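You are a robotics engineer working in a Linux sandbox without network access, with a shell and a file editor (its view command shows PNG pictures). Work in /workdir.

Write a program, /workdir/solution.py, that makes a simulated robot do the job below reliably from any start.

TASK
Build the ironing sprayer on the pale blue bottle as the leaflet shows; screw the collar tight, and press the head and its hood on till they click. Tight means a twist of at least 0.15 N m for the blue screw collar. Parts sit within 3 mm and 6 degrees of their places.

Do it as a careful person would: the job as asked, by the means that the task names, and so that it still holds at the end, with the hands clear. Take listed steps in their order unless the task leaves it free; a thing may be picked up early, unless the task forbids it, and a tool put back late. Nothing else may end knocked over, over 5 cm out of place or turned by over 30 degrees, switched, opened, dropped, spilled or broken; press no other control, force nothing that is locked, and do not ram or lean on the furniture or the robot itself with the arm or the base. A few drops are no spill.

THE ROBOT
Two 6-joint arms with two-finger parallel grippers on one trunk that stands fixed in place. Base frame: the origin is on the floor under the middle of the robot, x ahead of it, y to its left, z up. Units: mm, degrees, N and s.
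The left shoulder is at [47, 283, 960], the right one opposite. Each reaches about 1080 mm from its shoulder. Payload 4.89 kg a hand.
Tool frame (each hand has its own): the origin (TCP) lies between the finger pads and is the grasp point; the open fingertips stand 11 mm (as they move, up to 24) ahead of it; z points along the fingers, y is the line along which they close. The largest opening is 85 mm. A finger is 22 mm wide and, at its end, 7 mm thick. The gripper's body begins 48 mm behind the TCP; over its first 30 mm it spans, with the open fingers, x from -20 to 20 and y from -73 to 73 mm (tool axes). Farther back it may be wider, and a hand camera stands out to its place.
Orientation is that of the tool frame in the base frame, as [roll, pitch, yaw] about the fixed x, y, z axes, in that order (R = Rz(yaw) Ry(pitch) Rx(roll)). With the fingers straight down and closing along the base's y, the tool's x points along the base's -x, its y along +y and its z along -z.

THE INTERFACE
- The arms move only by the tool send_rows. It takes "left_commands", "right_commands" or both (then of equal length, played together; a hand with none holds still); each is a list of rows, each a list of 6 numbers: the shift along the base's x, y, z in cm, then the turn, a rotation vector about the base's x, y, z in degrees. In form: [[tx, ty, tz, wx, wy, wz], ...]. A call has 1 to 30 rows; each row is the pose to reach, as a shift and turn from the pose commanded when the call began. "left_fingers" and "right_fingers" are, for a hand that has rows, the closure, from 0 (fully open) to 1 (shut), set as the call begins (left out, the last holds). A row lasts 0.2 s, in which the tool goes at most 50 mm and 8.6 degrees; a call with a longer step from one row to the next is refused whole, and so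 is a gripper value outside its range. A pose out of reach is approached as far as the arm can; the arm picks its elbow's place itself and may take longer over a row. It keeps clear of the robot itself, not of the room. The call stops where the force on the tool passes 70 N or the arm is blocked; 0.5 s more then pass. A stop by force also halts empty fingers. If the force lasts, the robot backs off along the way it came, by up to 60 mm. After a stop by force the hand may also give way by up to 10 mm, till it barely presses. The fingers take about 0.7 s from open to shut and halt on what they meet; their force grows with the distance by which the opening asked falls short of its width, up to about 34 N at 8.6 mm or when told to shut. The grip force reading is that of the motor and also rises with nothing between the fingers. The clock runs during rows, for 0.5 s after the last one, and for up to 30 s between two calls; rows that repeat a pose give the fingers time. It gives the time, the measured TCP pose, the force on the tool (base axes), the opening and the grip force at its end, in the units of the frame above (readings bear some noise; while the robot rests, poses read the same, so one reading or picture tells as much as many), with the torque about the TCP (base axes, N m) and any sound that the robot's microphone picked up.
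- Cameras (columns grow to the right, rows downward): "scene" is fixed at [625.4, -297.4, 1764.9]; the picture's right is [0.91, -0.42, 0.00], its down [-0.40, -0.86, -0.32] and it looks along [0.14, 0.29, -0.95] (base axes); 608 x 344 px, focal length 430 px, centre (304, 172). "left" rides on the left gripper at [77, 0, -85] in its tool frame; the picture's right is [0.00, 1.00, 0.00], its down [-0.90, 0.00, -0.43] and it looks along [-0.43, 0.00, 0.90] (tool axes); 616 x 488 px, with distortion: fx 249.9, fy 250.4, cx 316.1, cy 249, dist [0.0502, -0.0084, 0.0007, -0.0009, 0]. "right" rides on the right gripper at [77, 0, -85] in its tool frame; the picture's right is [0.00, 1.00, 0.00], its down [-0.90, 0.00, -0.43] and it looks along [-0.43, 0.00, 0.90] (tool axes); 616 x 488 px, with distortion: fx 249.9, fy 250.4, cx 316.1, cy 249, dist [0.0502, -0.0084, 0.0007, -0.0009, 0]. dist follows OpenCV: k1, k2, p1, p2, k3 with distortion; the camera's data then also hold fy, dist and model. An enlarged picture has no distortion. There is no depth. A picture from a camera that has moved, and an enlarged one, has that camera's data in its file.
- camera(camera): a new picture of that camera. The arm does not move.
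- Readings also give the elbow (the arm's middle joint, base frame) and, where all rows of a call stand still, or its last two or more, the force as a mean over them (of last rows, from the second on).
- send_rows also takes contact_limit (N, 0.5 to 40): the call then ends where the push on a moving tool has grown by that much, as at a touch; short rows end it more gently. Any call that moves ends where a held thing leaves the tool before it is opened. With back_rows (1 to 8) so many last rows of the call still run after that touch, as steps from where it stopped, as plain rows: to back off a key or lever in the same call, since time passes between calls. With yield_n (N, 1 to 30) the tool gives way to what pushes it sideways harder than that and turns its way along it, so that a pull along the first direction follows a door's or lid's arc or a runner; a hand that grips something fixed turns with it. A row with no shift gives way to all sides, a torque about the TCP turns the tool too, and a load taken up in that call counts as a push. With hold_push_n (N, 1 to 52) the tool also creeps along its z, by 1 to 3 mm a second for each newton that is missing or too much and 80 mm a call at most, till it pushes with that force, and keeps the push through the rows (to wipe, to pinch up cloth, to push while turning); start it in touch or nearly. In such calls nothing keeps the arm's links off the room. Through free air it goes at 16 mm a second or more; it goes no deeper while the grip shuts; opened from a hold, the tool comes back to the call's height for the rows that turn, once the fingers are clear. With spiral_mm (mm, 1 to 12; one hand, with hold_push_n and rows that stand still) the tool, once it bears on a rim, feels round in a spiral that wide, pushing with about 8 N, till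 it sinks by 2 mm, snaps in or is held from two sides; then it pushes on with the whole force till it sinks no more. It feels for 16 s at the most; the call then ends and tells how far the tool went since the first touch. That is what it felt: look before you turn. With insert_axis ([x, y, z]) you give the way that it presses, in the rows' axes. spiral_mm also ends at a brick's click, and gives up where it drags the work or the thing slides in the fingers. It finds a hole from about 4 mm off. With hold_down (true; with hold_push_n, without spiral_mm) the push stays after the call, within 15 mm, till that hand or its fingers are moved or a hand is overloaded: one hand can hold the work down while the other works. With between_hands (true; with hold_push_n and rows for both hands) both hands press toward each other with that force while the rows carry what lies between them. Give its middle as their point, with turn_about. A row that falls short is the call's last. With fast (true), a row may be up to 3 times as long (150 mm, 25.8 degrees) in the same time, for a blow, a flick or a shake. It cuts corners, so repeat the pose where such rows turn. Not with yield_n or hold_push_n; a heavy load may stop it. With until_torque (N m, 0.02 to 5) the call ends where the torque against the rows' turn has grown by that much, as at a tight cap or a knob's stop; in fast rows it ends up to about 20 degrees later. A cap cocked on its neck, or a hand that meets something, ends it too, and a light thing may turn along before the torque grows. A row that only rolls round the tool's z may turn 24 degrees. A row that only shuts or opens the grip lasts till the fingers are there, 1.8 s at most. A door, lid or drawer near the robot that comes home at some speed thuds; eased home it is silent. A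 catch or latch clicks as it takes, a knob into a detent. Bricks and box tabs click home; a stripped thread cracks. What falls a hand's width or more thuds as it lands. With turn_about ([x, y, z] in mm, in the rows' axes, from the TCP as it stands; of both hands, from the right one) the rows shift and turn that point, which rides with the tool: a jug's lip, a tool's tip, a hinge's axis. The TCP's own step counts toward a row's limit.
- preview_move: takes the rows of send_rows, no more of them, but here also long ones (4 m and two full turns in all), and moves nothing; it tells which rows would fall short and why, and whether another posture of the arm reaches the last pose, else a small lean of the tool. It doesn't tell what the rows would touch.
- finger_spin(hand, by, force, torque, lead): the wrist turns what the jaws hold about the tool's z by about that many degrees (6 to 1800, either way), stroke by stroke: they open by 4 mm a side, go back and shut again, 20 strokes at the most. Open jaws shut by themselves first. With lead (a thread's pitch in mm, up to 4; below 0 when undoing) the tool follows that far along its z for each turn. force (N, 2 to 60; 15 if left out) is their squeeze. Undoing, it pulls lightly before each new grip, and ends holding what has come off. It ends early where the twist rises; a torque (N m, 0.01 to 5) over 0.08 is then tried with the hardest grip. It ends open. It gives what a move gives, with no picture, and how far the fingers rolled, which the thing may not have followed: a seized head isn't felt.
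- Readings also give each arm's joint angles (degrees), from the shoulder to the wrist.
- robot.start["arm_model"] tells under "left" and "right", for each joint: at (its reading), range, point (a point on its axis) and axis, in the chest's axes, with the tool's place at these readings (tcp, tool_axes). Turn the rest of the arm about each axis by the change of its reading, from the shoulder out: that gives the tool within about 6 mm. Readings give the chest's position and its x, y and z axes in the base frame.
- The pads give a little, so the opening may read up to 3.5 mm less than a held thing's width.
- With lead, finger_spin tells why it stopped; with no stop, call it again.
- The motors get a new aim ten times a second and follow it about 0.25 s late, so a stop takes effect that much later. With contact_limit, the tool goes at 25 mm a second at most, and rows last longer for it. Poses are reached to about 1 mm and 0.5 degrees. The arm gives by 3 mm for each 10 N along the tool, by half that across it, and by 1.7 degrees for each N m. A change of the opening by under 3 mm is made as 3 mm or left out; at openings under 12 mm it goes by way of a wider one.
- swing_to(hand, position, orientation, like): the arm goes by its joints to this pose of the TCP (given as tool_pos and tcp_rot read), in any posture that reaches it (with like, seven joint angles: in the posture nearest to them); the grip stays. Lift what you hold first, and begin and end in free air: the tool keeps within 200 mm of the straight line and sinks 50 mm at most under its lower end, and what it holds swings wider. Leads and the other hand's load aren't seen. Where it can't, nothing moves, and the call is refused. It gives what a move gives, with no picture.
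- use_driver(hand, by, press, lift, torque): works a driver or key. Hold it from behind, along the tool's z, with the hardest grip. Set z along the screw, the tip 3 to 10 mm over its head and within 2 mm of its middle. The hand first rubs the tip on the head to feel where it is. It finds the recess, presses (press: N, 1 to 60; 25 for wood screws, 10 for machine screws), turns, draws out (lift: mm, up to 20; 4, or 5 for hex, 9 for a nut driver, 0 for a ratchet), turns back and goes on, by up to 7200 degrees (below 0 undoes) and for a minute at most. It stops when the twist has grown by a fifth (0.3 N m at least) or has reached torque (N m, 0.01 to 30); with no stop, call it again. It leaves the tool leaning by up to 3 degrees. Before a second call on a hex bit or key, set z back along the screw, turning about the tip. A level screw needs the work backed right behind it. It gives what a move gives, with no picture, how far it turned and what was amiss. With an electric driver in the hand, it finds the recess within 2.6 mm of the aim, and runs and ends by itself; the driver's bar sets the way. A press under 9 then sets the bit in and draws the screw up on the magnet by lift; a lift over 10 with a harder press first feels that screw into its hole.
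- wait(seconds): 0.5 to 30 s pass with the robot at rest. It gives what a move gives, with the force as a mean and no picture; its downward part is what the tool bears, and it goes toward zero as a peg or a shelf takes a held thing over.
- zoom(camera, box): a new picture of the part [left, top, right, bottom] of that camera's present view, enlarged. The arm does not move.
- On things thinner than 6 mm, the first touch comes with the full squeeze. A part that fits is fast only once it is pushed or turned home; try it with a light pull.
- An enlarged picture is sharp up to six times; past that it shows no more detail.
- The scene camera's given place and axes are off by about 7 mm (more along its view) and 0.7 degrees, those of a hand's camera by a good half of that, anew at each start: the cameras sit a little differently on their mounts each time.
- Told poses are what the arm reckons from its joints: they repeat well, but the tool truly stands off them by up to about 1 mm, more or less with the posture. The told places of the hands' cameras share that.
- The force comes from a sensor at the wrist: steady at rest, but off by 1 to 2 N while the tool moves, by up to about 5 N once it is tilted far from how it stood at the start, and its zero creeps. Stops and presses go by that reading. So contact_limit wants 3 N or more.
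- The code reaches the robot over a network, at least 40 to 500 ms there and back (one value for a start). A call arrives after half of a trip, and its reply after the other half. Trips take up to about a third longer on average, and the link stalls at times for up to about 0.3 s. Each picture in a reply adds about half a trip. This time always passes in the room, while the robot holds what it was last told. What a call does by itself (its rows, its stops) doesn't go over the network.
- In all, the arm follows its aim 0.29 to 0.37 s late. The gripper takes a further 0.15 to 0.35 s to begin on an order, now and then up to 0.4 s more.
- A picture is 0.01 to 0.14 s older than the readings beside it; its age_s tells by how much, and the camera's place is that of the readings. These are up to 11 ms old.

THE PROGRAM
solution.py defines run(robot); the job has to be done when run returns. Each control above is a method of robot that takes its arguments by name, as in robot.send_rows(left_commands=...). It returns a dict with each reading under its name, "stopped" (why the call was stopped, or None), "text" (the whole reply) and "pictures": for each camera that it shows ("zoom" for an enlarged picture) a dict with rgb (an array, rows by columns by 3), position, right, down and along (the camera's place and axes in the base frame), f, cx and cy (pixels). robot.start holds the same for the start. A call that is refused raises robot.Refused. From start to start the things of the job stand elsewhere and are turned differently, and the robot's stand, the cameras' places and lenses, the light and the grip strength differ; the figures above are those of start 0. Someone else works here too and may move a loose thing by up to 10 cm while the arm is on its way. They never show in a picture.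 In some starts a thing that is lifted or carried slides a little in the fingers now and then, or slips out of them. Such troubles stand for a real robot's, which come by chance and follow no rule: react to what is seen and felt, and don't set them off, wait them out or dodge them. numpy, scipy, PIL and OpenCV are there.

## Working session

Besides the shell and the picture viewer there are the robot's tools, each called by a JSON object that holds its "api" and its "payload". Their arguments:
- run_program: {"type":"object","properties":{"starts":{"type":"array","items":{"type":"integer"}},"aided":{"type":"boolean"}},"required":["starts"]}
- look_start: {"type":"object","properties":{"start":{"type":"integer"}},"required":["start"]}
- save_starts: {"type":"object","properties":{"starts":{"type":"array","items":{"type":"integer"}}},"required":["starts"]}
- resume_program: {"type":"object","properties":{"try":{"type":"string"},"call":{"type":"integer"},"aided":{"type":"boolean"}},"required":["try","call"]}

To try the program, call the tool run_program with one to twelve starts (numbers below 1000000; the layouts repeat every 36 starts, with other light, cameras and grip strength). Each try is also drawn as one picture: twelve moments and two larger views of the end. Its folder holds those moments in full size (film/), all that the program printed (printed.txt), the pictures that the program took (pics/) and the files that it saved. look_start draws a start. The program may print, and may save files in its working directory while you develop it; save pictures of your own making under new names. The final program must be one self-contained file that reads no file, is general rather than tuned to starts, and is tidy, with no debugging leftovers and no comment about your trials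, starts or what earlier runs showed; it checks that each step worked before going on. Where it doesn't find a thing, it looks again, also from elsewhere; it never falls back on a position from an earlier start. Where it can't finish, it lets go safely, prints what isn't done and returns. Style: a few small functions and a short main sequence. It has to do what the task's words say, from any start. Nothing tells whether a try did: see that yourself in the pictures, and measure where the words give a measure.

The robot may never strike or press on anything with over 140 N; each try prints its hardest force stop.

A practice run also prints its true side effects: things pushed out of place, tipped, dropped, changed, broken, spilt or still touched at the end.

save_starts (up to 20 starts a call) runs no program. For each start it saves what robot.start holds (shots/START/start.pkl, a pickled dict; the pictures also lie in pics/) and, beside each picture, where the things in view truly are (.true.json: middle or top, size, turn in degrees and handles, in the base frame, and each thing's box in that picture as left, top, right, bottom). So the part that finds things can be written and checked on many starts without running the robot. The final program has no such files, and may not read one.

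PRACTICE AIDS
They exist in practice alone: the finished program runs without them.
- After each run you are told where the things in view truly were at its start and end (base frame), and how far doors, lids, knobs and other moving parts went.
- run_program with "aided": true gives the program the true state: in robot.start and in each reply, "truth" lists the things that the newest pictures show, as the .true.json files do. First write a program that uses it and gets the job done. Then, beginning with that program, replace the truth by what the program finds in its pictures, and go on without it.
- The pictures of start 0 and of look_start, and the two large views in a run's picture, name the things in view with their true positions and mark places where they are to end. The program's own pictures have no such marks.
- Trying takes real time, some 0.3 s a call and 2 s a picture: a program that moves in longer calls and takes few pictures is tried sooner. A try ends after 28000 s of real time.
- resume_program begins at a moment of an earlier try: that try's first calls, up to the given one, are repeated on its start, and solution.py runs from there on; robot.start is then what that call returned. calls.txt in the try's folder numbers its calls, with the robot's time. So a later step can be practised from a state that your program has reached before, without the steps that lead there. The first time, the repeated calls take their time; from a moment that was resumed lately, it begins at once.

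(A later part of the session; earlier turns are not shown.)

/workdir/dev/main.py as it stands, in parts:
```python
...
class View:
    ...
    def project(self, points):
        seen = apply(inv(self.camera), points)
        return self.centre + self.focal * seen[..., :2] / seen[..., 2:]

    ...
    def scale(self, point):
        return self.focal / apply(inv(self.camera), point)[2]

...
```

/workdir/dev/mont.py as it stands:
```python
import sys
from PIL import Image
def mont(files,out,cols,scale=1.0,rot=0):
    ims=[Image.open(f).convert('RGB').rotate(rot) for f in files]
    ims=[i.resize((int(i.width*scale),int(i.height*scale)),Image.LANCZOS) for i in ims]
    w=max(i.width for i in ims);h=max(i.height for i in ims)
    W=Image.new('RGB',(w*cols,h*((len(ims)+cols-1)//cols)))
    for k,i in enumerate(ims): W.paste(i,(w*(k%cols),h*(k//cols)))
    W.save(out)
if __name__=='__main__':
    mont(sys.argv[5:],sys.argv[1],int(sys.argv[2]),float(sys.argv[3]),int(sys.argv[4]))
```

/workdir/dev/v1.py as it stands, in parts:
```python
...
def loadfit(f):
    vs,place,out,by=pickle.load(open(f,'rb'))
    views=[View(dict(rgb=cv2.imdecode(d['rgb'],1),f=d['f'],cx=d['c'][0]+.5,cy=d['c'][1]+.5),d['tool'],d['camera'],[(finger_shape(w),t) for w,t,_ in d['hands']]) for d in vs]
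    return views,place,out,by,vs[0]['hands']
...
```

```bash
cd /workdir && sed -n 760,975p dev/b.py; cat dev/dbg.py; cat dev/x1.py; cat dev/w.py; cat mk.sh res.sh
```

```text
def riders(bench):
    """The parts that sit loosely on the nose."""
    return [part for part in (trigger, nozzle) if part in bench.mounted]


def head_group(bench, parts):
    """The head, with its hood once that is on, and these parts on its nose."""
    body = Group(HEAD, (HOOD, hood.seat)) if hood in bench.mounted else HEAD
    return Group(body, *[(part.shape, shifted(part.seat, [bench.slack[part], 0, 0])) for part in parts])


def measure_head(bench, hand, screens=()):
    """Note where the head, which can swivel and nod, is just now, and how far the parts on its nose stand forward.
    A part that is missing from it has to be put on again."""
    views = hand.look_with_both(apply(bench.places[head], [12, 0, 16]), 44)
    whole, give, fits, along = head_group(bench, riders(bench)), [1.5, 1.5, 1, 2, 2, 4], [], {}
    changes = sorted(product((0, 3, -3, 7, -7, 12, -12), (0, 3, -3, 6.5, 10)), key=norm)
    for start in [bench.places[head]] + [head_pose(bench, nose_heading(bench) + swivel) @ tipped(nod) for swivel, nod in changes]:
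        fits.append(fit(whole, views, start, give, 4, screens))
        if fits[-1][1] > 0.66:
            break
    place = max(fits, key=lambda each: each[1])[0]
    members = {part: (shape, place @ seat) for part, (shape, seat) in zip([head, *riders(bench)], whole.members)}
    for part, (shape, guess) in members.items():
        others = [member for each, member in members.items() if each is not part]
        found, score = fit(shape, views, guess, [3, 0.3, 0.3, 0.3, 1, 0.3], 10, [*screens, *others], place[:3, :3])
        if score < 0.35:
            bench.done = [step for step in bench.done if step.part is not part or part is head]
            raise Trouble(f"the {part.name} is not seen in its place")
        along[part] = (inv(place) @ found)[0, 3]
    bench.slack.update({part: along[part] - along[head] - part.seat[0, 3] for part in riders(bench)})
    bench.places[head] = fit(head_group(bench, riders(bench)), views, place @ pose([along[head], 0, 0]), give, 0, screens)[0]


def check_head(bench):
    """Measure the head from above and from the side."""
    hand = bench.left if bench.left.load else bench.right
    yaw = hand.toward(bench.rim) - 40 * hand.sign
    hand.other.park()
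    hand.travel(hand.vantage(apply(bench.places[head], [10, 0, 18]), yaw, -20, 235, 16), 1030)
    hand.other.watch(bench.rim, yaw - 15 * hand.sign)
    measure_head(bench, hand)


def handle_head(bench, goal):
    """Grip the head lengthwise, which drives trigger and nozzle home, and bring it to a pose."""
    start = bench.places[head]
    back, front = -25.5 if hood in bench.mounted else -20, 45.6 + bench.slack[nozzle] if nozzle in bench.mounted else 41.8
    for lean, hand, side in product((-30, 30, -40, 40, -50, 50), bench.hands, (-90, 90)):
        grip = pad_grip([(back + front) / 2, 0, 18], front - back, side, lean, (0, 6))
        tools = [raised(place, lift) @ grip.tool for place in (start, goal) for lift in (30, 0)]
        if not hand.load and all(map(hand.reaches, tools)) and abs(hand.yaw(tools[1]) - hand.yaw(tools[3])) < 120:
            break
    else:
        raise Trouble("the head is out of reach")
    hand.other.park()
    hand.open_to(85.5)
    hand.travel(tools[0], 1030)
    if hand.glide(tools[1], contact_limit=5):
        raise Trouble("the fingers met something beside the head")
    hand.settle(tools[1])
    hand.open_to(grip.width - 5)
    change = np.r_[(goal - start)[:3, 3], turn_vector(goal[:3, :3] @ start[:3, :3].T)]
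    hand.move(*[nudged(start, k * change) @ grip.tool for k in np.linspace(0, 1, int(norm(change) / 3) + 2)])
    hand.settle(tools[3])
    hand.release(45)
    bench.places[head] = goal


def set_straight(bench, yaw, tolerance):
    """See to it that the head is upright with its nose at this heading, and that the nozzle is home.
    The head is set a little back, as its weight tips the piston forward in its guide."""
    goal = head_pose(bench, yaw)
    check_head(bench)
    for spare in (0, 0, 0, 2):
        error = norm(turn_vector(goal[:3, :3] @ bench.places[head][:3, :3].T))
        if max(error, 2 * bench.slack[nozzle] if nozzle in bench.mounted else 0) < tolerance + spare:
            return
        handle_head(bench, goal @ tipped(-1.5))
        check_head(bench)
    raise Trouble("the head does not stay straight")


def press_head(bench, part):
    """Set the head on the piston's rod and press it down until it clicks."""
    hand = pick(bench, part, lambda: [(bench.right, part.grips[0])])
    seat = head_pose(bench, working_heading(bench))
    line_up(bench, hand, part, raised(seat, ROD_TOP + 4 - part.seat[2, 3]), 65)
    press_till_click(bench, hand, [0, 0, -36])
    bench.places[part] = seat


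def offset_on_head(bench, hand, part):
    """Measure the head and the held part; returns the part's offset from its place, in the head's axes."""
    measure_head(bench, hand, [(part.shape, held_pose(hand))])
    measure_held(hand, part, [(head_group(bench, riders(bench)), bench.places[head])])
    return (inv(bench.places[head] @ part.seat) @ held_pose(hand))[:3, 3]


def off_seat(bench, hand, part, offset):
    """The tool pose that holds the part at an offset from its place on the head."""
    return bench.places[head] @ part.seat @ pose(offset) @ hand.load.tool


def bring_to_head(bench, part, lead):
    """Pick up a part and hold it at the offset `lead` from its place on the head. Returns the hand."""
    set_straight(bench, working_heading(bench), 4.5)
    hand = pick(bench, part, lambda: list(zip((bench.right, bench.left), part.grips)))
    height = 62 if part is trigger else 35
    carry_to(bench, hand, bench.places[head] @ part.seat @ pose([65 * hand.sign, 0, height]))
    offset_on_head(bench, hand, part)
    hand.move(off_seat(bench, hand, part, [lead[0], 0, height + 8]), off_seat(bench, hand, part, lead), step=15)
    return hand


def bottle_lean(bench, hand):
    """How far forward, along the nose, the bottle leans at the height of the head."""
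    seat, axes = bench.rim @ collar.seat, spin(nose_heading(bench))
    place, _ = fit(COLLAR, [hand.look(apply(bench.rim, [0, 0, 5]), 40)], seat, [3, 0.3, 0.3, 0, 1, 0], 12, axes=axes)
    return 1.3 * (place - seat)[:3, 3] @ axes[:, 0]


def slide_on(bench, part):
    """Slide the trigger or the nozzle along the nose in stages. Where it catches the bottle tips: back off and aim anew."""
    gap = 44.5 - part.low[0] - part.seat[0, 3]
    hand = bring_to_head(bench, part, [gap + 3, 0, 0])
    upright, aims = bottle_lean(bench, hand.other), [(0, 0.4), (-0.4, 0.9), (0.4, 0), (0, 1.3), (0, -0.3)]
    try:
        for stage in range(10):
            x, y, z = offset_on_head(bench, hand, part)
            if x < gap - 3 and np.hypot(y, z) > 2.5:
                break
            if x < 0.7 * stage:
                bench.slack[part] = x
                return let_go(bench, hand, 35)
            if x > gap - 3:
                hand.settle(off_seat(bench, hand, part, [gap, *aims[0]]))
            x = gap - 7.5 if x > gap - 3 else max(x - 12, -0.7)
            hand.glide(off_seat(bench, hand, part, [x, *aims[0]]), contact_limit=5)
            tipping = upright - bottle_lean(bench, hand.other)
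            if tipping > 0.7:
                hand.glide(shifted(hand.tool, bench.places[head][:3, 0] * (tipping + 3 * (tipping > 1.5))))
                aims = aims[1:] + aims[:1]
        raise Trouble(f"the {part.name} does not go onto the nose")
    finally:
        if hand.load:
            x = (inv(bench.places[head] @ part.seat) @ held_pose(hand))[0, 3]
            hand.glide(shifted(hand.tool, bench.places[head][:3, 0] * (gap + 3 - x)))


def press_hood(bench, part):
    """Lower the hood a little behind its place so that its back wall clears the head, draw it forward and press."""
    hand = bring_to_head(bench, part, [-1.5, 0, 25])
    offset_on_head(bench, hand, part)
    hand.settle(off_seat(bench, hand, part, [-1.6, 0, 21]))
    hand.glide(off_seat(bench, hand, part, [-1.6, 0, 9]), contact_limit=4)
    hand.glide(off_seat(bench, hand, part, [0.2, 0, 5]), contact_limit=4)
    press_till_click(bench, hand, -26 * bench.places[head][:3, 2])


def square_up(bench, part):
    set_straight(bench, NOSE_HEADING, 3)


# ---------------------------------------------------------------- the job

Step = namedtuple("Step", "name action part")
STEPS = [*[Step(f"put on the {part.name}", lower_in, part) for part in PARTS[:8]],
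         Step("screw the collar tight", screw_collar, collar), Step("press on the head", press_head, head),
         Step("slide on the trigger", slide_on, trigger), Step("slide on the nozzle", slide_on, nozzle),
         Step("press on the hood", press_hood, hood), Step("set the head straight", square_up, head)]


def stand_back(bench, giving_up):
    """Take both hands clear. A held part stays in the hand as long as it may yet be mounted."""
    for hand in bench.hands:
        if not (hand.load and is_held(hand, hand.load.width)):
            hand.release(30)
        elif giving_up or not hand.ready:
            put_aside(bench, hand)
    for hand in bench.hands:
        hand.park()


def succeeds(robot, action, *arguments):
    try:
        action(*arguments)
        return True
    except (Trouble, robot.Refused) as trouble:
        print("Trouble:", trouble)
        return False


def run(robot):
    bench = Bench(robot)
    if not succeeds(robot, find_board, bench):
        return print("Not done: the bottle was not found, so nothing is built.")
    work(robot, bench)


def work(robot, bench):
    troubles = Counter()
    while todo := [step for step in STEPS if step not in bench.done]:
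        step = todo[0]
        if succeeds(robot, step.action, bench, step.part):
            bench.done.append(step)
            continue
        troubles[step] += 1
        bench.upset.add(step.part)
        any(succeeds(robot, stand_back, bench, troubles[step] == 7) for _ in range(2))
        if troubles[step] == 7:
            return print("Not done:", "; ".join(step.name for step in todo))
    for hand in bench.hands:
        hand.park()
    print("The sprayer is built.")


# ======== DEV ========
import pickle, os, time, sys, traceback
from PIL import Image
np.set_printoptions(precision=2, suppress=True, linewidth=200)
LOG=open('log.txt','w',buffering=1)
def log(*a): print(*a,file=LOG)
_fit=fit; _n=[0]; CALLS=[0]; TRUTH={}; T0=time.time()
def shape_name(s): return next((k for k,v in globals().items() if v is s and k.isupper()),'grp')
def overlay(shape,view,place,screens=()):
    im=np.ascontiguousarray((255*(view.rgb/255.)**.8).astype('u1'))
    _,px,_=view.outline(shape,place,screens)
    for p in px: cv2.circle(im,(int(round(p[0]*8)),int(round(p[1]*8))),8,(255,0,255),-1,cv2.LINE_AA,3)
    return im
def fit(shape,views,place,give,reach=0.0,screens=(),axes=np.eye(3)):
    out,score=_fit(shape,views,place,give,reach,screens,axes)
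    by=sys._getframe(1).f_code.co_name
    if by=='fit_loose': by=sys._getframe(2).f_code.co_name
    if by=='inspect' and not sys._getframe(2).f_locals.get('shown'): return out,score
    if by=='measure_head':
        SC.append(round(score,2))
        if reach: return out,score
    if by=='bottle_lean': return out,score
    if by=='calibrate' or (by=='<listcomp>' and shape is NECK): return out,score
    _n[0]+=1; name=f'f{_n[0]:03d}_{shape_name(shape)}'
    im=np.hstack([overlay(shape,v,out,screens) for v in views]); cv2.putText(im,f'{name} {score:.2f} {by}',(5,20),0,.7,(255,255,0),2)
    Image.fromarray(im).save(f'{name}.jpg',quality=85)
    if KEEP: pickle.dump(([dict(rgb=cv2.imencode('.jpg',v.rgb,[1,96])[1],f=v.focal,c=v.centre,camera=v.camera,tool=v.tool,hands=v.hands) for v in views],place,out,by),open(f'{name}.pkl','wb'))
    if by=='measure_held': log(f'  {name} {by} c{CALLS[0]}: d={(inv(place)@out)[:3,3]} r={turn_vector((inv(place)@out)[:3,:3])} s={score:.2f}')
    elif by!='measure_head': log(f'  {name} {by} c{CALLS[0]}: {out[:3,3]} d={out[:3,3]-place[:3,3]} up={np.degrees(out[:2,2])} yaw={heading(out[:3,0]):.1f} s={score:.2f}')
    return out,score
class Spy:
    def __init__(s,robot): s._r=robot; s.start=robot.start; s.Refused=robot.Refused
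    def __getattr__(s,k):
        f=getattr(s._r,k)
        def g(**kw):
            CALLS[0]+=1; r=f(**kw)
            if r.get('truth'):
                for t in (r['truth']['things'] if isinstance(r['truth'],dict) else r['truth']): TRUTH[t['name']]=(CALLS[0],t)
            extra=[l for l in r['text'].split('\n') if l and not l.startswith(('t:','left_','right_','chest','stops so far','left joints','right joints')) and k not in('zoom','camera')]
            if extra: log(f'  [{CALLS[0]} {k} t={r.get("t")}]',' | '.join(extra).replace('the force on the tool changed by as much as was asked; the commanded pose now lies on the row\'s line, as far along as the tool got','contact')[:300])
            if k=='send_rows':
                side='left' if 'left_commands' in kw else 'right'
                TRACE.write(f"{CALLS[0]} {sys._getframe(2).f_code.co_name}<{sys._getframe(3).f_code.co_name} {side} n={len(kw[side+'_commands'])} {r[side+'_tool_pos']} {r[side+'_tcp_rot']} F={r[side+'_force']} T={r[side+'_torque']} w={r[side+'_grip_width']} g={r[side+'_grasp_force']}\n")
            return r
        return g
TRACE=open('trace.txt','w',buffering=1)
def tr(*names):
    for n,(c,t) in TRUTH.items():
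        if c>=CALLS[0]-2 and any(k in n for k in names): log('   T',n,t['centre'],t['yaw'],t['tilt'],t['foot_top_z'])
def logged(name,after=None):
    f=globals()[name]
    def g(*a,**k):
        if after is None: log(f'== {name}',*[x.name for x in a if isinstance(x,Part)],f'c{CALLS[0]} {time.time()-T0:.0f}s')
        try: r=f(*a,**k)
        except Trouble as e: log(f'!! {name} c{CALLS[0]}: {e}'); raise
        if after: after(r,*a)
        return r
    g.__name__=name; globals()[name]=g
for n in ('lower_in','screw_collar','press_head','slide_on','press_hood','square_up','reposition','stand_back','handle_head'): logged(n)
def _cal(r,h,rim): log('  cal',h.side,r[:3,3],(inv(CAMERA)@h.mount)[:3,3],turn_vector((inv(CAMERA)@h.mount)[:3,:3]))
logged('calibrate',_cal)
_take=take; _inspect=inspect
def take(b,p,h,g,place):
    log('  take',p.name,h.side,[k for k,x in enumerate(p.grips) if x is g],f'w={g.width:.1f} yaw={h.yaw(place@g.tool):.0f} lean={tilt(place@g.tool@tipped(180)):.0f} room={b.ground(p).room(place@g.tool,gripper_points(g.width))}')
    return _take(b,p,h,g,place)
def inspect(hand,part,places):
    middle, views = apply(places[0], part.middle), []
    look=hand.look
    hand.look=lambda *a: (views.append(look(*a)),views[-1])[1]
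    try: place,score=_inspect(hand,part,places)
    finally: del hand.look
    log(f'  inspect {part.name} n={len(places)} {place[:3,3]} up={place[2,:3]} yaw={heading(place[:3,1])-90:.0f} s={score:.2f}'); tr(part.name)
    _n[0]+=1; Image.fromarray(np.hstack([overlay(part.shape,v,place) for v in views])).save(f'f{_n[0]:03d}_inspect.jpg',quality=85)
    return place,score
logged('working_heading',lambda r,*a: log('  heading',r))
logged('offset_on_head',lambda r,*a: log('  offset',r))
def _mh(r,b,*a):
    p=b.places[head]; log(f'  HEAD c{CALLS[0]} {(p-head_pose(b,0))[:3,3]} nod={-np.degrees(p[2,0]):.1f} roll={np.degrees(p[2,1]):.1f} yaw={nose_heading(b):.1f} slack',{q.name:round(float(b.slack[q]),1) for q in riders(b)},SC); SC.clear()
SC=[]
logged('measure_head',_mh)
logged('check_head',lambda r,b: tr('head','trigger','nozzle','bottle'))
logged('bottle_lean',lambda r,*a: log('  lean',round(r,2)))
logged('round_part_seated',lambda r,b,h,p: r or (log('  NOT seated'),tr(p.name)))
_patches=patches; _s=[0]
def patches(view,board):
    found=list(_patches(view,board)); _s[0]+=1
    pickle.dump((dict(rgb=cv2.imencode('.png',view.rgb)[1],f=view.focal,c=view.centre,camera=view.camera,tool=view.tool),board),open(f'survey{_s[0]:02d}.pkl','wb'))
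    Image.fromarray(view.rgb).save(f'survey{_s[0]:02d}.jpg',quality=85)
    return found
logged('survey',lambda r,b,h,*a: log('  survey',_s[0],h.side,f'c{CALLS[0]}',' '.join(f'{p.name}:{k[0][0]:.2f}x{len(k)}'+('' if p.stand is not None and abs(k[0][1]-b.board@p.stand).max()<.01 else str((inv(b.board)@k[0][1])[:2,3].round().astype(int).tolist())) for p,k in r.items())))
_run=run
def run(robot):
    try: _run(Spy(robot))
    except Exception: log(traceback.format_exc()); print(traceback.format_exc()[-600:])
    log(f'end c{CALLS[0]} {time.time()-T0:.0f}s')
def dump_state(b):
    st=dict(board=b.board.tolist(),done=len(b.done),slack={p.name:float(x) for p,x in b.slack.items()},places={p.name:q.tolist() for p,q in b.places.items()},hands=[dict(mount=h.mount.tolist(),bias=h.bias.tolist(),elbow=float(min(h.elbow_room,9999)),hue=np.asarray(getattr(h,'mat_colour',0)).tolist()) for h in b.hands])
    open(f'state{CALLS[0]+OFFSET[0]:04d}.txt','w').write(repr(st))
OFFSET=[0]
def restore(robot,st):
    b=Bench(robot); by={p.name:p for p in PARTS}
    b.board=np.array(st['board']); b.done=STEPS[:st['done'] if 'done' in st else len(st['mounted'])+(len(st['mounted'])>8)]; b.places={by[n]:np.array(q) for n,q in st['places'].items()}
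    b.slack={p:st.get('slack',{}).get(p.name,0) for p in (trigger,nozzle)}
    for h,d in zip(b.hands,st['hands']):
        h.mount=np.array(d['mount']); h.bias=np.array(d['bias']); h.elbow_room=d['elbow']; h.mat_colour=np.array(d['hue']); h.read(robot.start); h.aim=h.tool
    return b
def dumping(name):
    f=globals()[name]
    def g(b,*a,**k):
        dump_state(b); return f(b,*a,**k)
    g.__name__=name; globals()[name]=g
for n in ('lower_in','screw_collar','press_head','slide_on','press_hood','square_up'): dumping(n)
STEPS=[s._replace(action=globals()[s.action.__name__]) for s in STEPS]

KEEP=True
_look=Hand.look
def look(self,*a):
    v=_look(self,*a); v.hands=[(h.width,h.tool,h.load and h.load.tool) for h in (self,self.other)]; return v
Hand.look=look
def _run(robot):
    b=restore(robot,STATE)
    def bore(name):
        h=b.left; h.open_to(60); h.travel(h.vantage(b.rim[:3,3],h.toward(b.rim)+175*h.sign,35,165,-10))
        v=h.look(apply(b.rim,[0,0,-20]),18)
        for p in (tube,ball,spring): fit(p.shape,[v],b.rim@p.seat,[1,1,1,0,0,0],2,[(b.stack(),b.rim)])
    bore('barrel')
    for step in STEPS[2:5]:
        step.action(b,step.part); b.done.append(step); bore(step.part.name)
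def go_on(b): work(b.left.robot,b)
#!/bin/sh
cd /workdir && cat dev/a.py dev/b.py dev/dbg.py "$@" > solution.py && cat dev/a.py dev/b.py > dev/main.py && python -m py_compile solution.py
#!/bin/sh
# res.sh run call extra.py : solution that resumes with the state saved last before that call
cd /workdir
f=$(ls runs/$1/state*.txt | awk -v c=$2 '{n=substr($0,length($0)-7,4)+0; if(n<=c) l=$0} END{print l}')
{ echo; echo "STATE=$(cat $f)"; echo "OFFSET[0]=$2"; echo "def _run(robot): go_on(restore(robot,STATE))"; cat $3; } > /tmp/extra.py
./mk.sh /tmp/extra.py && echo $f
```

{"api": "resume_program", "payload": {"try": "036_start33", "call": 99, "aided": true}}

```text
start 33: the program ran to its end; ended at 380 s after 108 calls; force stops 0; side effects: none; picture: runs/037_start33/film.png
truly, at the start (base frame, mm): black neck seal middle [665.0, 160.0, 774.0], turned -90.0 degrees; white pump barrel middle [611.0, 163.0, 788.0], turned -169.0 degrees; long dip tube middle [665.0, 290.0, 802.0], turned -90.0 degrees; steel valve ball middle [770.0, 170.0, 782.0], turned -90.0 degrees; steel return spring middle [795.0, 105.0, 774.0], turned -25.0 degrees; green pump piston middle [706.0, 163.0, 785.0], turned 70.0 degrees; yellow guide bush middle [665.0, -60.0, 774.0], turned -90.0 degrees; blue trigger middle [775.0, -69.0, 806.0], turned -90.0 degrees; red spray nozzle middle [775.0, -155.0, 784.0], turned -90.0 degrees; blue screw collar middle [683.0, -119.0, 773.0], turned -88.0 degrees; white spray head middle [665.0, -209.0, 789.0], turned -90.0 degrees; blue head hood middle [746.0, -208.0, 773.0], turned -73.0 degrees; pale blue sprayer bottle middle [785.0, 50.0, 824.0], turned -90.0 degrees; sprayer work board middle [740.0, 50.0, 794.0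], turned -90.0 degrees
truly, at the end (base frame, mm): black neck seal middle [785.0, 51.0, 885.0], turned -121.0 degrees; white pump barrel middle [785.0, 51.0, 867.0], turned -176.0 degrees; long dip tube middle [784.0, 51.0, 813.0], turned -119.0 degrees; steel valve ball middle [784.0, 51.0, 854.0], turned -95.0 degrees; steel return spring middle [784.0, 50.0, 865.0], turned 34.0 degrees; green pump piston middle [706.0, 163.0, 785.0], turned 70.0 degrees; yellow guide bush middle [665.0, -60.0, 774.0], turned -90.0 degrees; blue trigger middle [775.0, -69.0, 806.0], turned -90.0 degrees; red spray nozzle middle [775.0, -155.0, 784.0], turned -90.0 degrees; blue screw collar middle [683.0, -119.0, 773.0], turned -88.0 degrees; white spray head middle [665.0, -209.0, 789.0], turned -90.0 degrees; blue head hood middle [746.0, -208.0, 773.0], turned -73.0 degrees; pale blue sprayer bottle middle [785.0, 50.0, 824.0], turned -90.0 degrees; sprayer work board middle [740.0, 50.0, 794.0], turned -90.0 degrees; sprayer leaflet middle [1110.0, 50.0, 883.0], turned -90.0 degrees
truly, parts that move: top left built-in cupboard drawer slides from 0 (shut) to 353 (open) mm: 0 at the start, 0 to 0 on the way, 0 at the end
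```

```bash
cd /workdir/runs/037_start33 && grep -v survey log.txt | cut -c1-170 | head -60; ls f*_*.jpg
```

```text
  f001_TUBE bore c3: [784.77  50.76 773.5 ] d=[-0.16  0.76  0.4 ] up=[0. 0.] yaw=0.2 s=0.59
  f002_BALL bore c3: [784.25  48.53 849.77] d=[-0.68 -1.47 -0.03] up=[0. 0.] yaw=0.2 s=0.46
  f003_SPRING bore c3: [785.53  50.46 853.25] d=[0.61 0.46 0.15] up=[0. 0.] yaw=0.2 s=0.51
== lower_in dip tube c3 193s
  take dip tube left [0] w=13.1 yaw=168 lean=35 room=8
  f004_TUBE take c11: [664.81 289.8  762.1 ] d=[0.79 0.24 0.  ] up=[0. 0.] yaw=-11.8 s=1.00
  f005_grp find_axis c25: [784.7   51.22 886.6 ] d=[-0.23  1.21  0.  ] up=[0. 0.] yaw=0.2 s=0.95
  f006_grp measure_held c27: d=[ 0.39  0.3  -0.07] r=[-0.03  0.33  0.07] s=0.89
  f007_BARREL round_part_seated c36: [785.12  50.61 840.6 ] d=[0.19 0.6  0.  ] up=[0. 0.] yaw=0.2 s=0.94
  f008_TUBE bore c39: [785.16  51.31 772.92] d=[ 0.23  1.3  -0.18] up=[0. 0.] yaw=0.2 s=0.81
  f009_BALL bore c39: [784.75  48.65 849.8 ] d=[-0.17 -1.36 -0.  ] up=[0. 0.] yaw=0.2 s=0.64
  f010_SPRING bore c39: [785.96  51.11 853.13] d=[1.03 1.1  0.03] up=[0. 0.] yaw=0.2 s=0.54
== lower_in ball c39 291s
  take ball left [0] w=8.6 yaw=156 lean=35 room=8
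  f011_BALL take c47: [770.11 170.16 777.8 ] d=[0.64 0.21 0.  ] up=[0. 0.] yaw=-23.8 s=0.90
  f012_grp find_axis c61: [784.72  50.89 886.6 ] d=[-0.2   0.88  0.  ] up=[0. 0.] yaw=0.2 s=0.96
  f013_grp measure_held c63: d=[-0.48  0.2   0.27] r=[-0. -0. -0.] s=0.96
  f014_BARREL round_part_seated c69: [784.47  50.7  840.6 ] d=[-0.46  0.69  0.  ] up=[0. 0.] yaw=0.2 s=0.95
  f015_TUBE bore c72: [784.17  50.71 773.08] d=[-0.76  0.7  -0.03] up=[0. 0.] yaw=0.2 s=0.53
  f016_BALL bore c72: [783.96  50.86 849.74] d=[-0.97  0.85 -0.06] up=[0. 0.] yaw=0.2 s=1.00
  f017_SPRING bore c72: [785.25  50.33 853.03] d=[ 0.32  0.32 -0.07] up=[0. 0.] yaw=0.2 s=0.68
== lower_in spring c72 353s
  inspect spring n=1 [794.33 105.23 762.1 ] up=[0. 0. 1.] yaw=0 s=0.81
   T steel return spring [795.0, 105.0, 774.0] -25.0 0 [762.0, 786.0]
  take spring left [5] w=12.6 yaw=96 lean=45 room=8
  f019_SPRING take c83: [794.72 104.97 762.1 ] d=[ 0.39 -0.27  0.  ] up=[0. 0.] yaw=-83.8 s=0.94
  f020_grp find_axis c95: [784.37  50.88 886.6 ] d=[-0.55  0.87  0.  ] up=[0. 0.] yaw=0.2 s=0.78
  f021_grp measure_held c97: d=[ 0.41  0.27 -0.63] r=[-0.2  -0.52 -0.19] s=0.83
  f022_BARREL round_part_seated c105: [784.68  50.88 840.6 ] d=[-0.25  0.87  0.  ] up=[0. 0.] yaw=0.2 s=0.94
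  f023_TUBE bore c108: [784.84  51.97 773.18] d=[-0.09  1.97  0.08] up=[0. 0.] yaw=0.2 s=0.44
  f024_BALL bore c108: [784.27  50.84 849.73] d=[-0.66  0.83 -0.07] up=[0. 0.] yaw=0.2 s=1.00
  f025_SPRING bore c108: [784.24  50.36 853.37] d=[-0.68  0.35  0.26] up=[0. 0.] yaw=0.2 s=0.98
end c108 426s
f001_TUBE.jpg
f002_BALL.jpg
f003_SPRING.jpg
f004_TUBE.jpg
f005_grp.jpg
f006_grp.jpg
f007_BARREL.jpg
f008_TUBE.jpg
f009_BALL.jpg
f010_SPRING.jpg
f011_BALL.jpg
f012_grp.jpg
f013_grp.jpg
f014_BARREL.jpg
f015_TUBE.jpg
f016_BALL.jpg
f017_SPRING.jpg
f018_inspect.jpg
f019_SPRING.jpg
f020_grp.jpg
f021_grp.jpg
f022_BARREL.jpg
f023_TUBE.jpg
f024_BALL.jpg
f025_SPRING.jpg
```

```bash
cd /workdir/runs/037_start33 && python ../../dev/mont.py /tmp/m.png 3 0.7 0 f001_TUBE.jpg f002_BALL.jpg f003_SPRING.jpg f008_TUBE.jpg f009_BALL.jpg f010_SPRING.jpg f016_BALL.jpg f017_SPRING.jpg f025_SPRING.jpg
```

```text
(no output)
```

View /tmp/m.png

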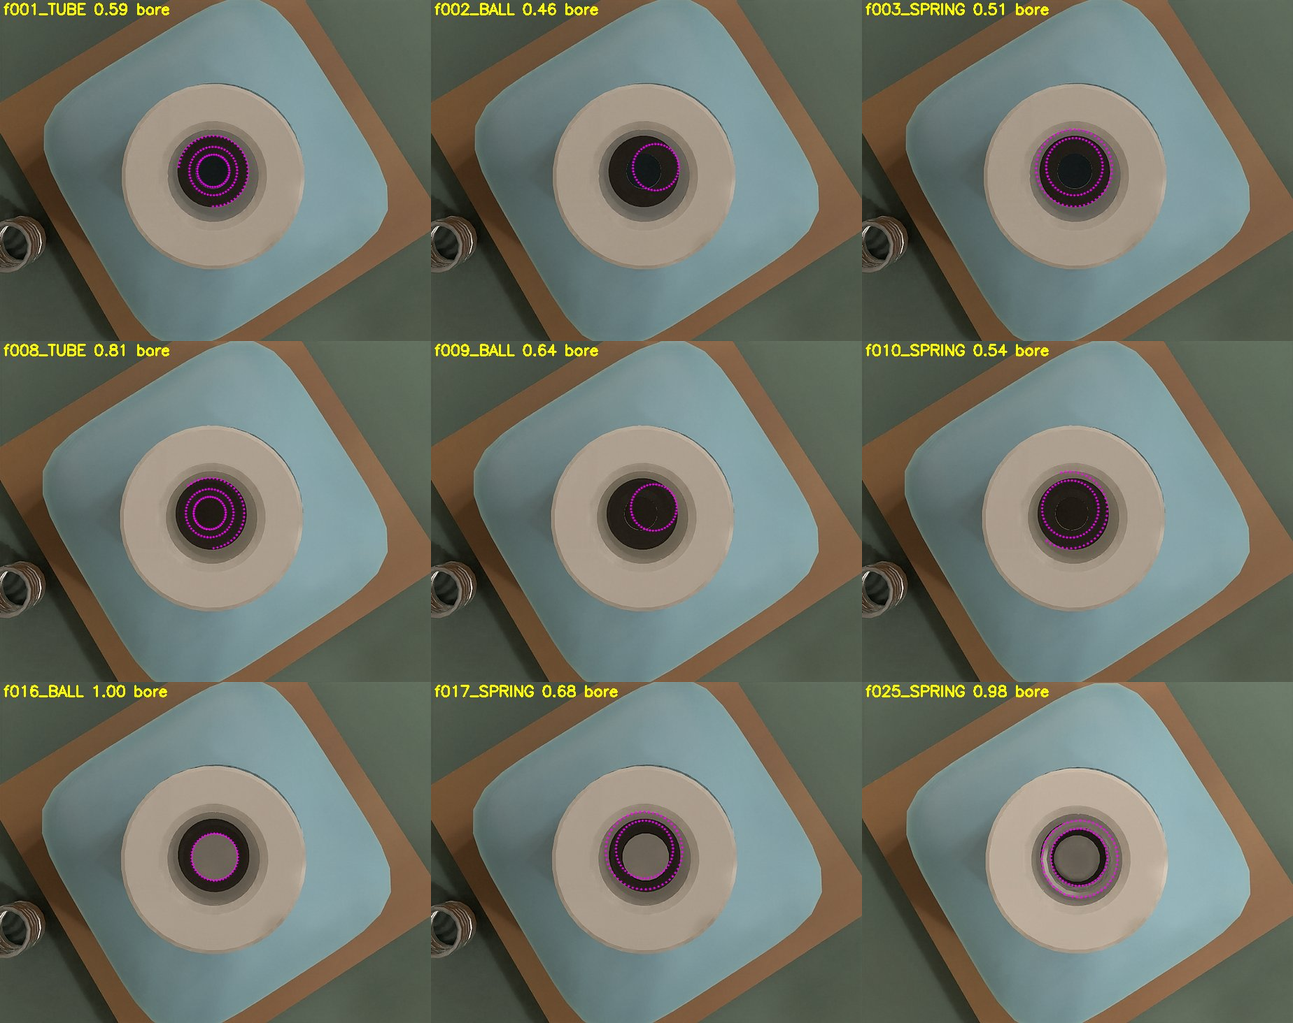

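```bash
cd /workdir/runs/037_start33 && cat ../../dev/v1.py; cat > /tmp/b.py <<'E'
import sys; sys.path.insert(0,'/workdir/dev')
from v1 import *
ims=[]
for f in ('f001_TUBE','f008_TUBE','f016_BALL','f025_SPRING'):
    views,place,out,by=loadfit(f+'.pkl')[:4]
    v=views[0]
    c=v.project(np.array([784.6,50.8,852.]))
    s=v.scale(np.array([784.6,50.8,852.]))
    x,y=c.astype(int); im=v.rgb[y-80:y+80,x-80:x+80]
    ims.append(cv2.resize((255*(im/255.)**.5).astype('u1'),None,fx=2.4,fy=2.4))
    r=np.hypot(*(np.mgrid[:616,:488].T-c).transpose(2,0,1))/s
    print(f,s,[ (k,v.rgb[(r>k)&(r<k+1)].mean(0).round().astype(int).tolist()) for k in range(0,12)])
from PIL import Image
Image.fromarray(np.hstack(ims)).save('/tmp/m.png')
E
python /tmp/b.py
```

```text
import sys; sys.path.insert(0,'dev'); sys.path.insert(0,'.')
from main import *
import main, pickle, glob, time
from PIL import Image
np.set_printoptions(precision=2,suppress=True,linewidth=170)
class Fake: start=pickle.load(open('shots/0/start.pkl','rb'))
def loadfit(f):
    vs,place,out,by=pickle.load(open(f,'rb'))
    views=[View(dict(rgb=cv2.imdecode(d['rgb'],1),f=d['f'],cx=d['c'][0]+.5,cy=d['c'][1]+.5),d['tool'],d['camera'],[(finger_shape(w),t) for w,t,_ in d['hands']]) for d in vs]
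    return views,place,out,by,vs[0]['hands']
def overlay(shape,view,place,screens=()):
    im=np.ascontiguousarray((255*(view.rgb/255.)**.8).astype('u1'))
    _,px,_=view.outline(shape,place,screens)
    for p in px: cv2.circle(im,(int(round(p[0]*8)),int(round(p[1]*8))),8,(255,0,255),-1,cv2.LINE_AA,3)
    return im
def bench_from(statefile):
    st=eval(open(statefile).read()); b=Bench(Fake); by={p.name:p for p in PARTS}
    b.board=np.array(st['board']); b.places={by[n]:np.array(q) for n,q in st['places'].items()}
    return bTraceback (most recent call last):
  File "/tmp/b.py", line 2, in <module>
    from v1 import *
  File "/workdir/dev/v1.py", line 6, in <module>
    class Fake: start=pickle.load(open('shots/0/start.pkl','rb'))
  File "/workdir/dev/v1.py", line 6, in Fake
    class Fake: start=pickle.load(open('shots/0/start.pkl','rb'))
                                  ~~~~^^^^^^^^^^^^^^^^^^^^^^^^^^
FileNotFoundError: [Errno 2] No such file or directory: 'shots/0/start.pkl'
```

View /tmp/m.png

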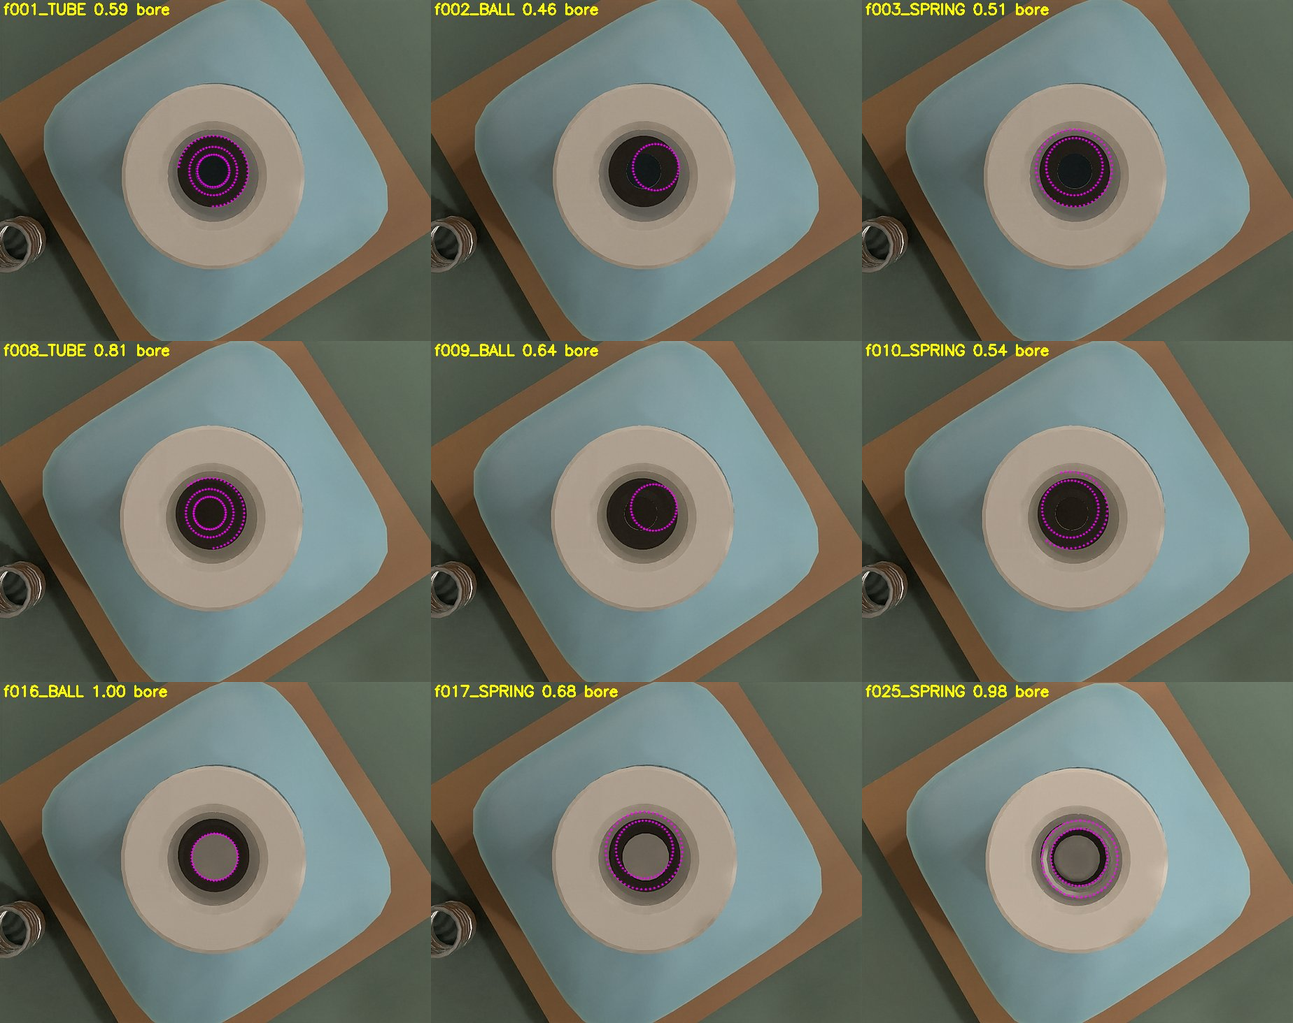

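```bash
cd /workdir && sed -i "s#loadfit(f+'.pkl')#loadfit('runs/037_start33/'+f+'.pkl')#" /tmp/b.py && python /tmp/b.py
```

```text
f001_TUBE 7.541030254991492 [(0, [9, 14, 13]), (1, [9, 14, 13]), (2, [10, 14, 13]), (3, [19, 18, 16]), (4, [20, 17, 13]), (5, [21, 17, 13]), (6, [37, 33, 28]), (7, [80, 75, 66]), (8, [103, 94, 81]), (9, [130, 117, 100]), (10, [147, 133, 115]), (11, [150, 136, 118])]
f008_TUBE 7.541775777284693 [(0, [19, 15, 11]), (1, [19, 14, 11]), (2, [21, 16, 12]), (3, [22, 19, 14]), (4, [22, 18, 13]), (5, [22, 18, 13]), (6, [40, 35, 28]), (7, [84, 76, 61]), (8, [109, 97, 81]), (9, [137, 123, 105]), (10, [154, 139, 122]), (11, [157, 141, 124])]
f016_BALL 7.626820670175922 [(0, [87, 78, 68]), (1, [88, 79, 68]), (2, [88, 79, 68]), (3, [83, 75, 64]), (4, [47, 42, 35]), (5, [21, 17, 13]), (6, [37, 32, 26]), (7, [81, 73, 61]), (8, [107, 96, 81]), (9, [132, 118, 101]), (10, [150, 136, 118]), (11, [154, 139, 122])]
f025_SPRING 7.525838917935733 [(0, [80, 73, 62]), (1, [82, 75, 64]), (2, [84, 76, 66]), (3, [82, 75, 64]), (4, [38, 33, 27]), (5, [64, 58, 50]), (6, [98, 89, 78]), (7, [93, 84, 73]), (8, [115, 103, 89]), (9, [151, 136, 118]), (10, [170, 153, 134]), (11, [174, 157, 139])]
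```

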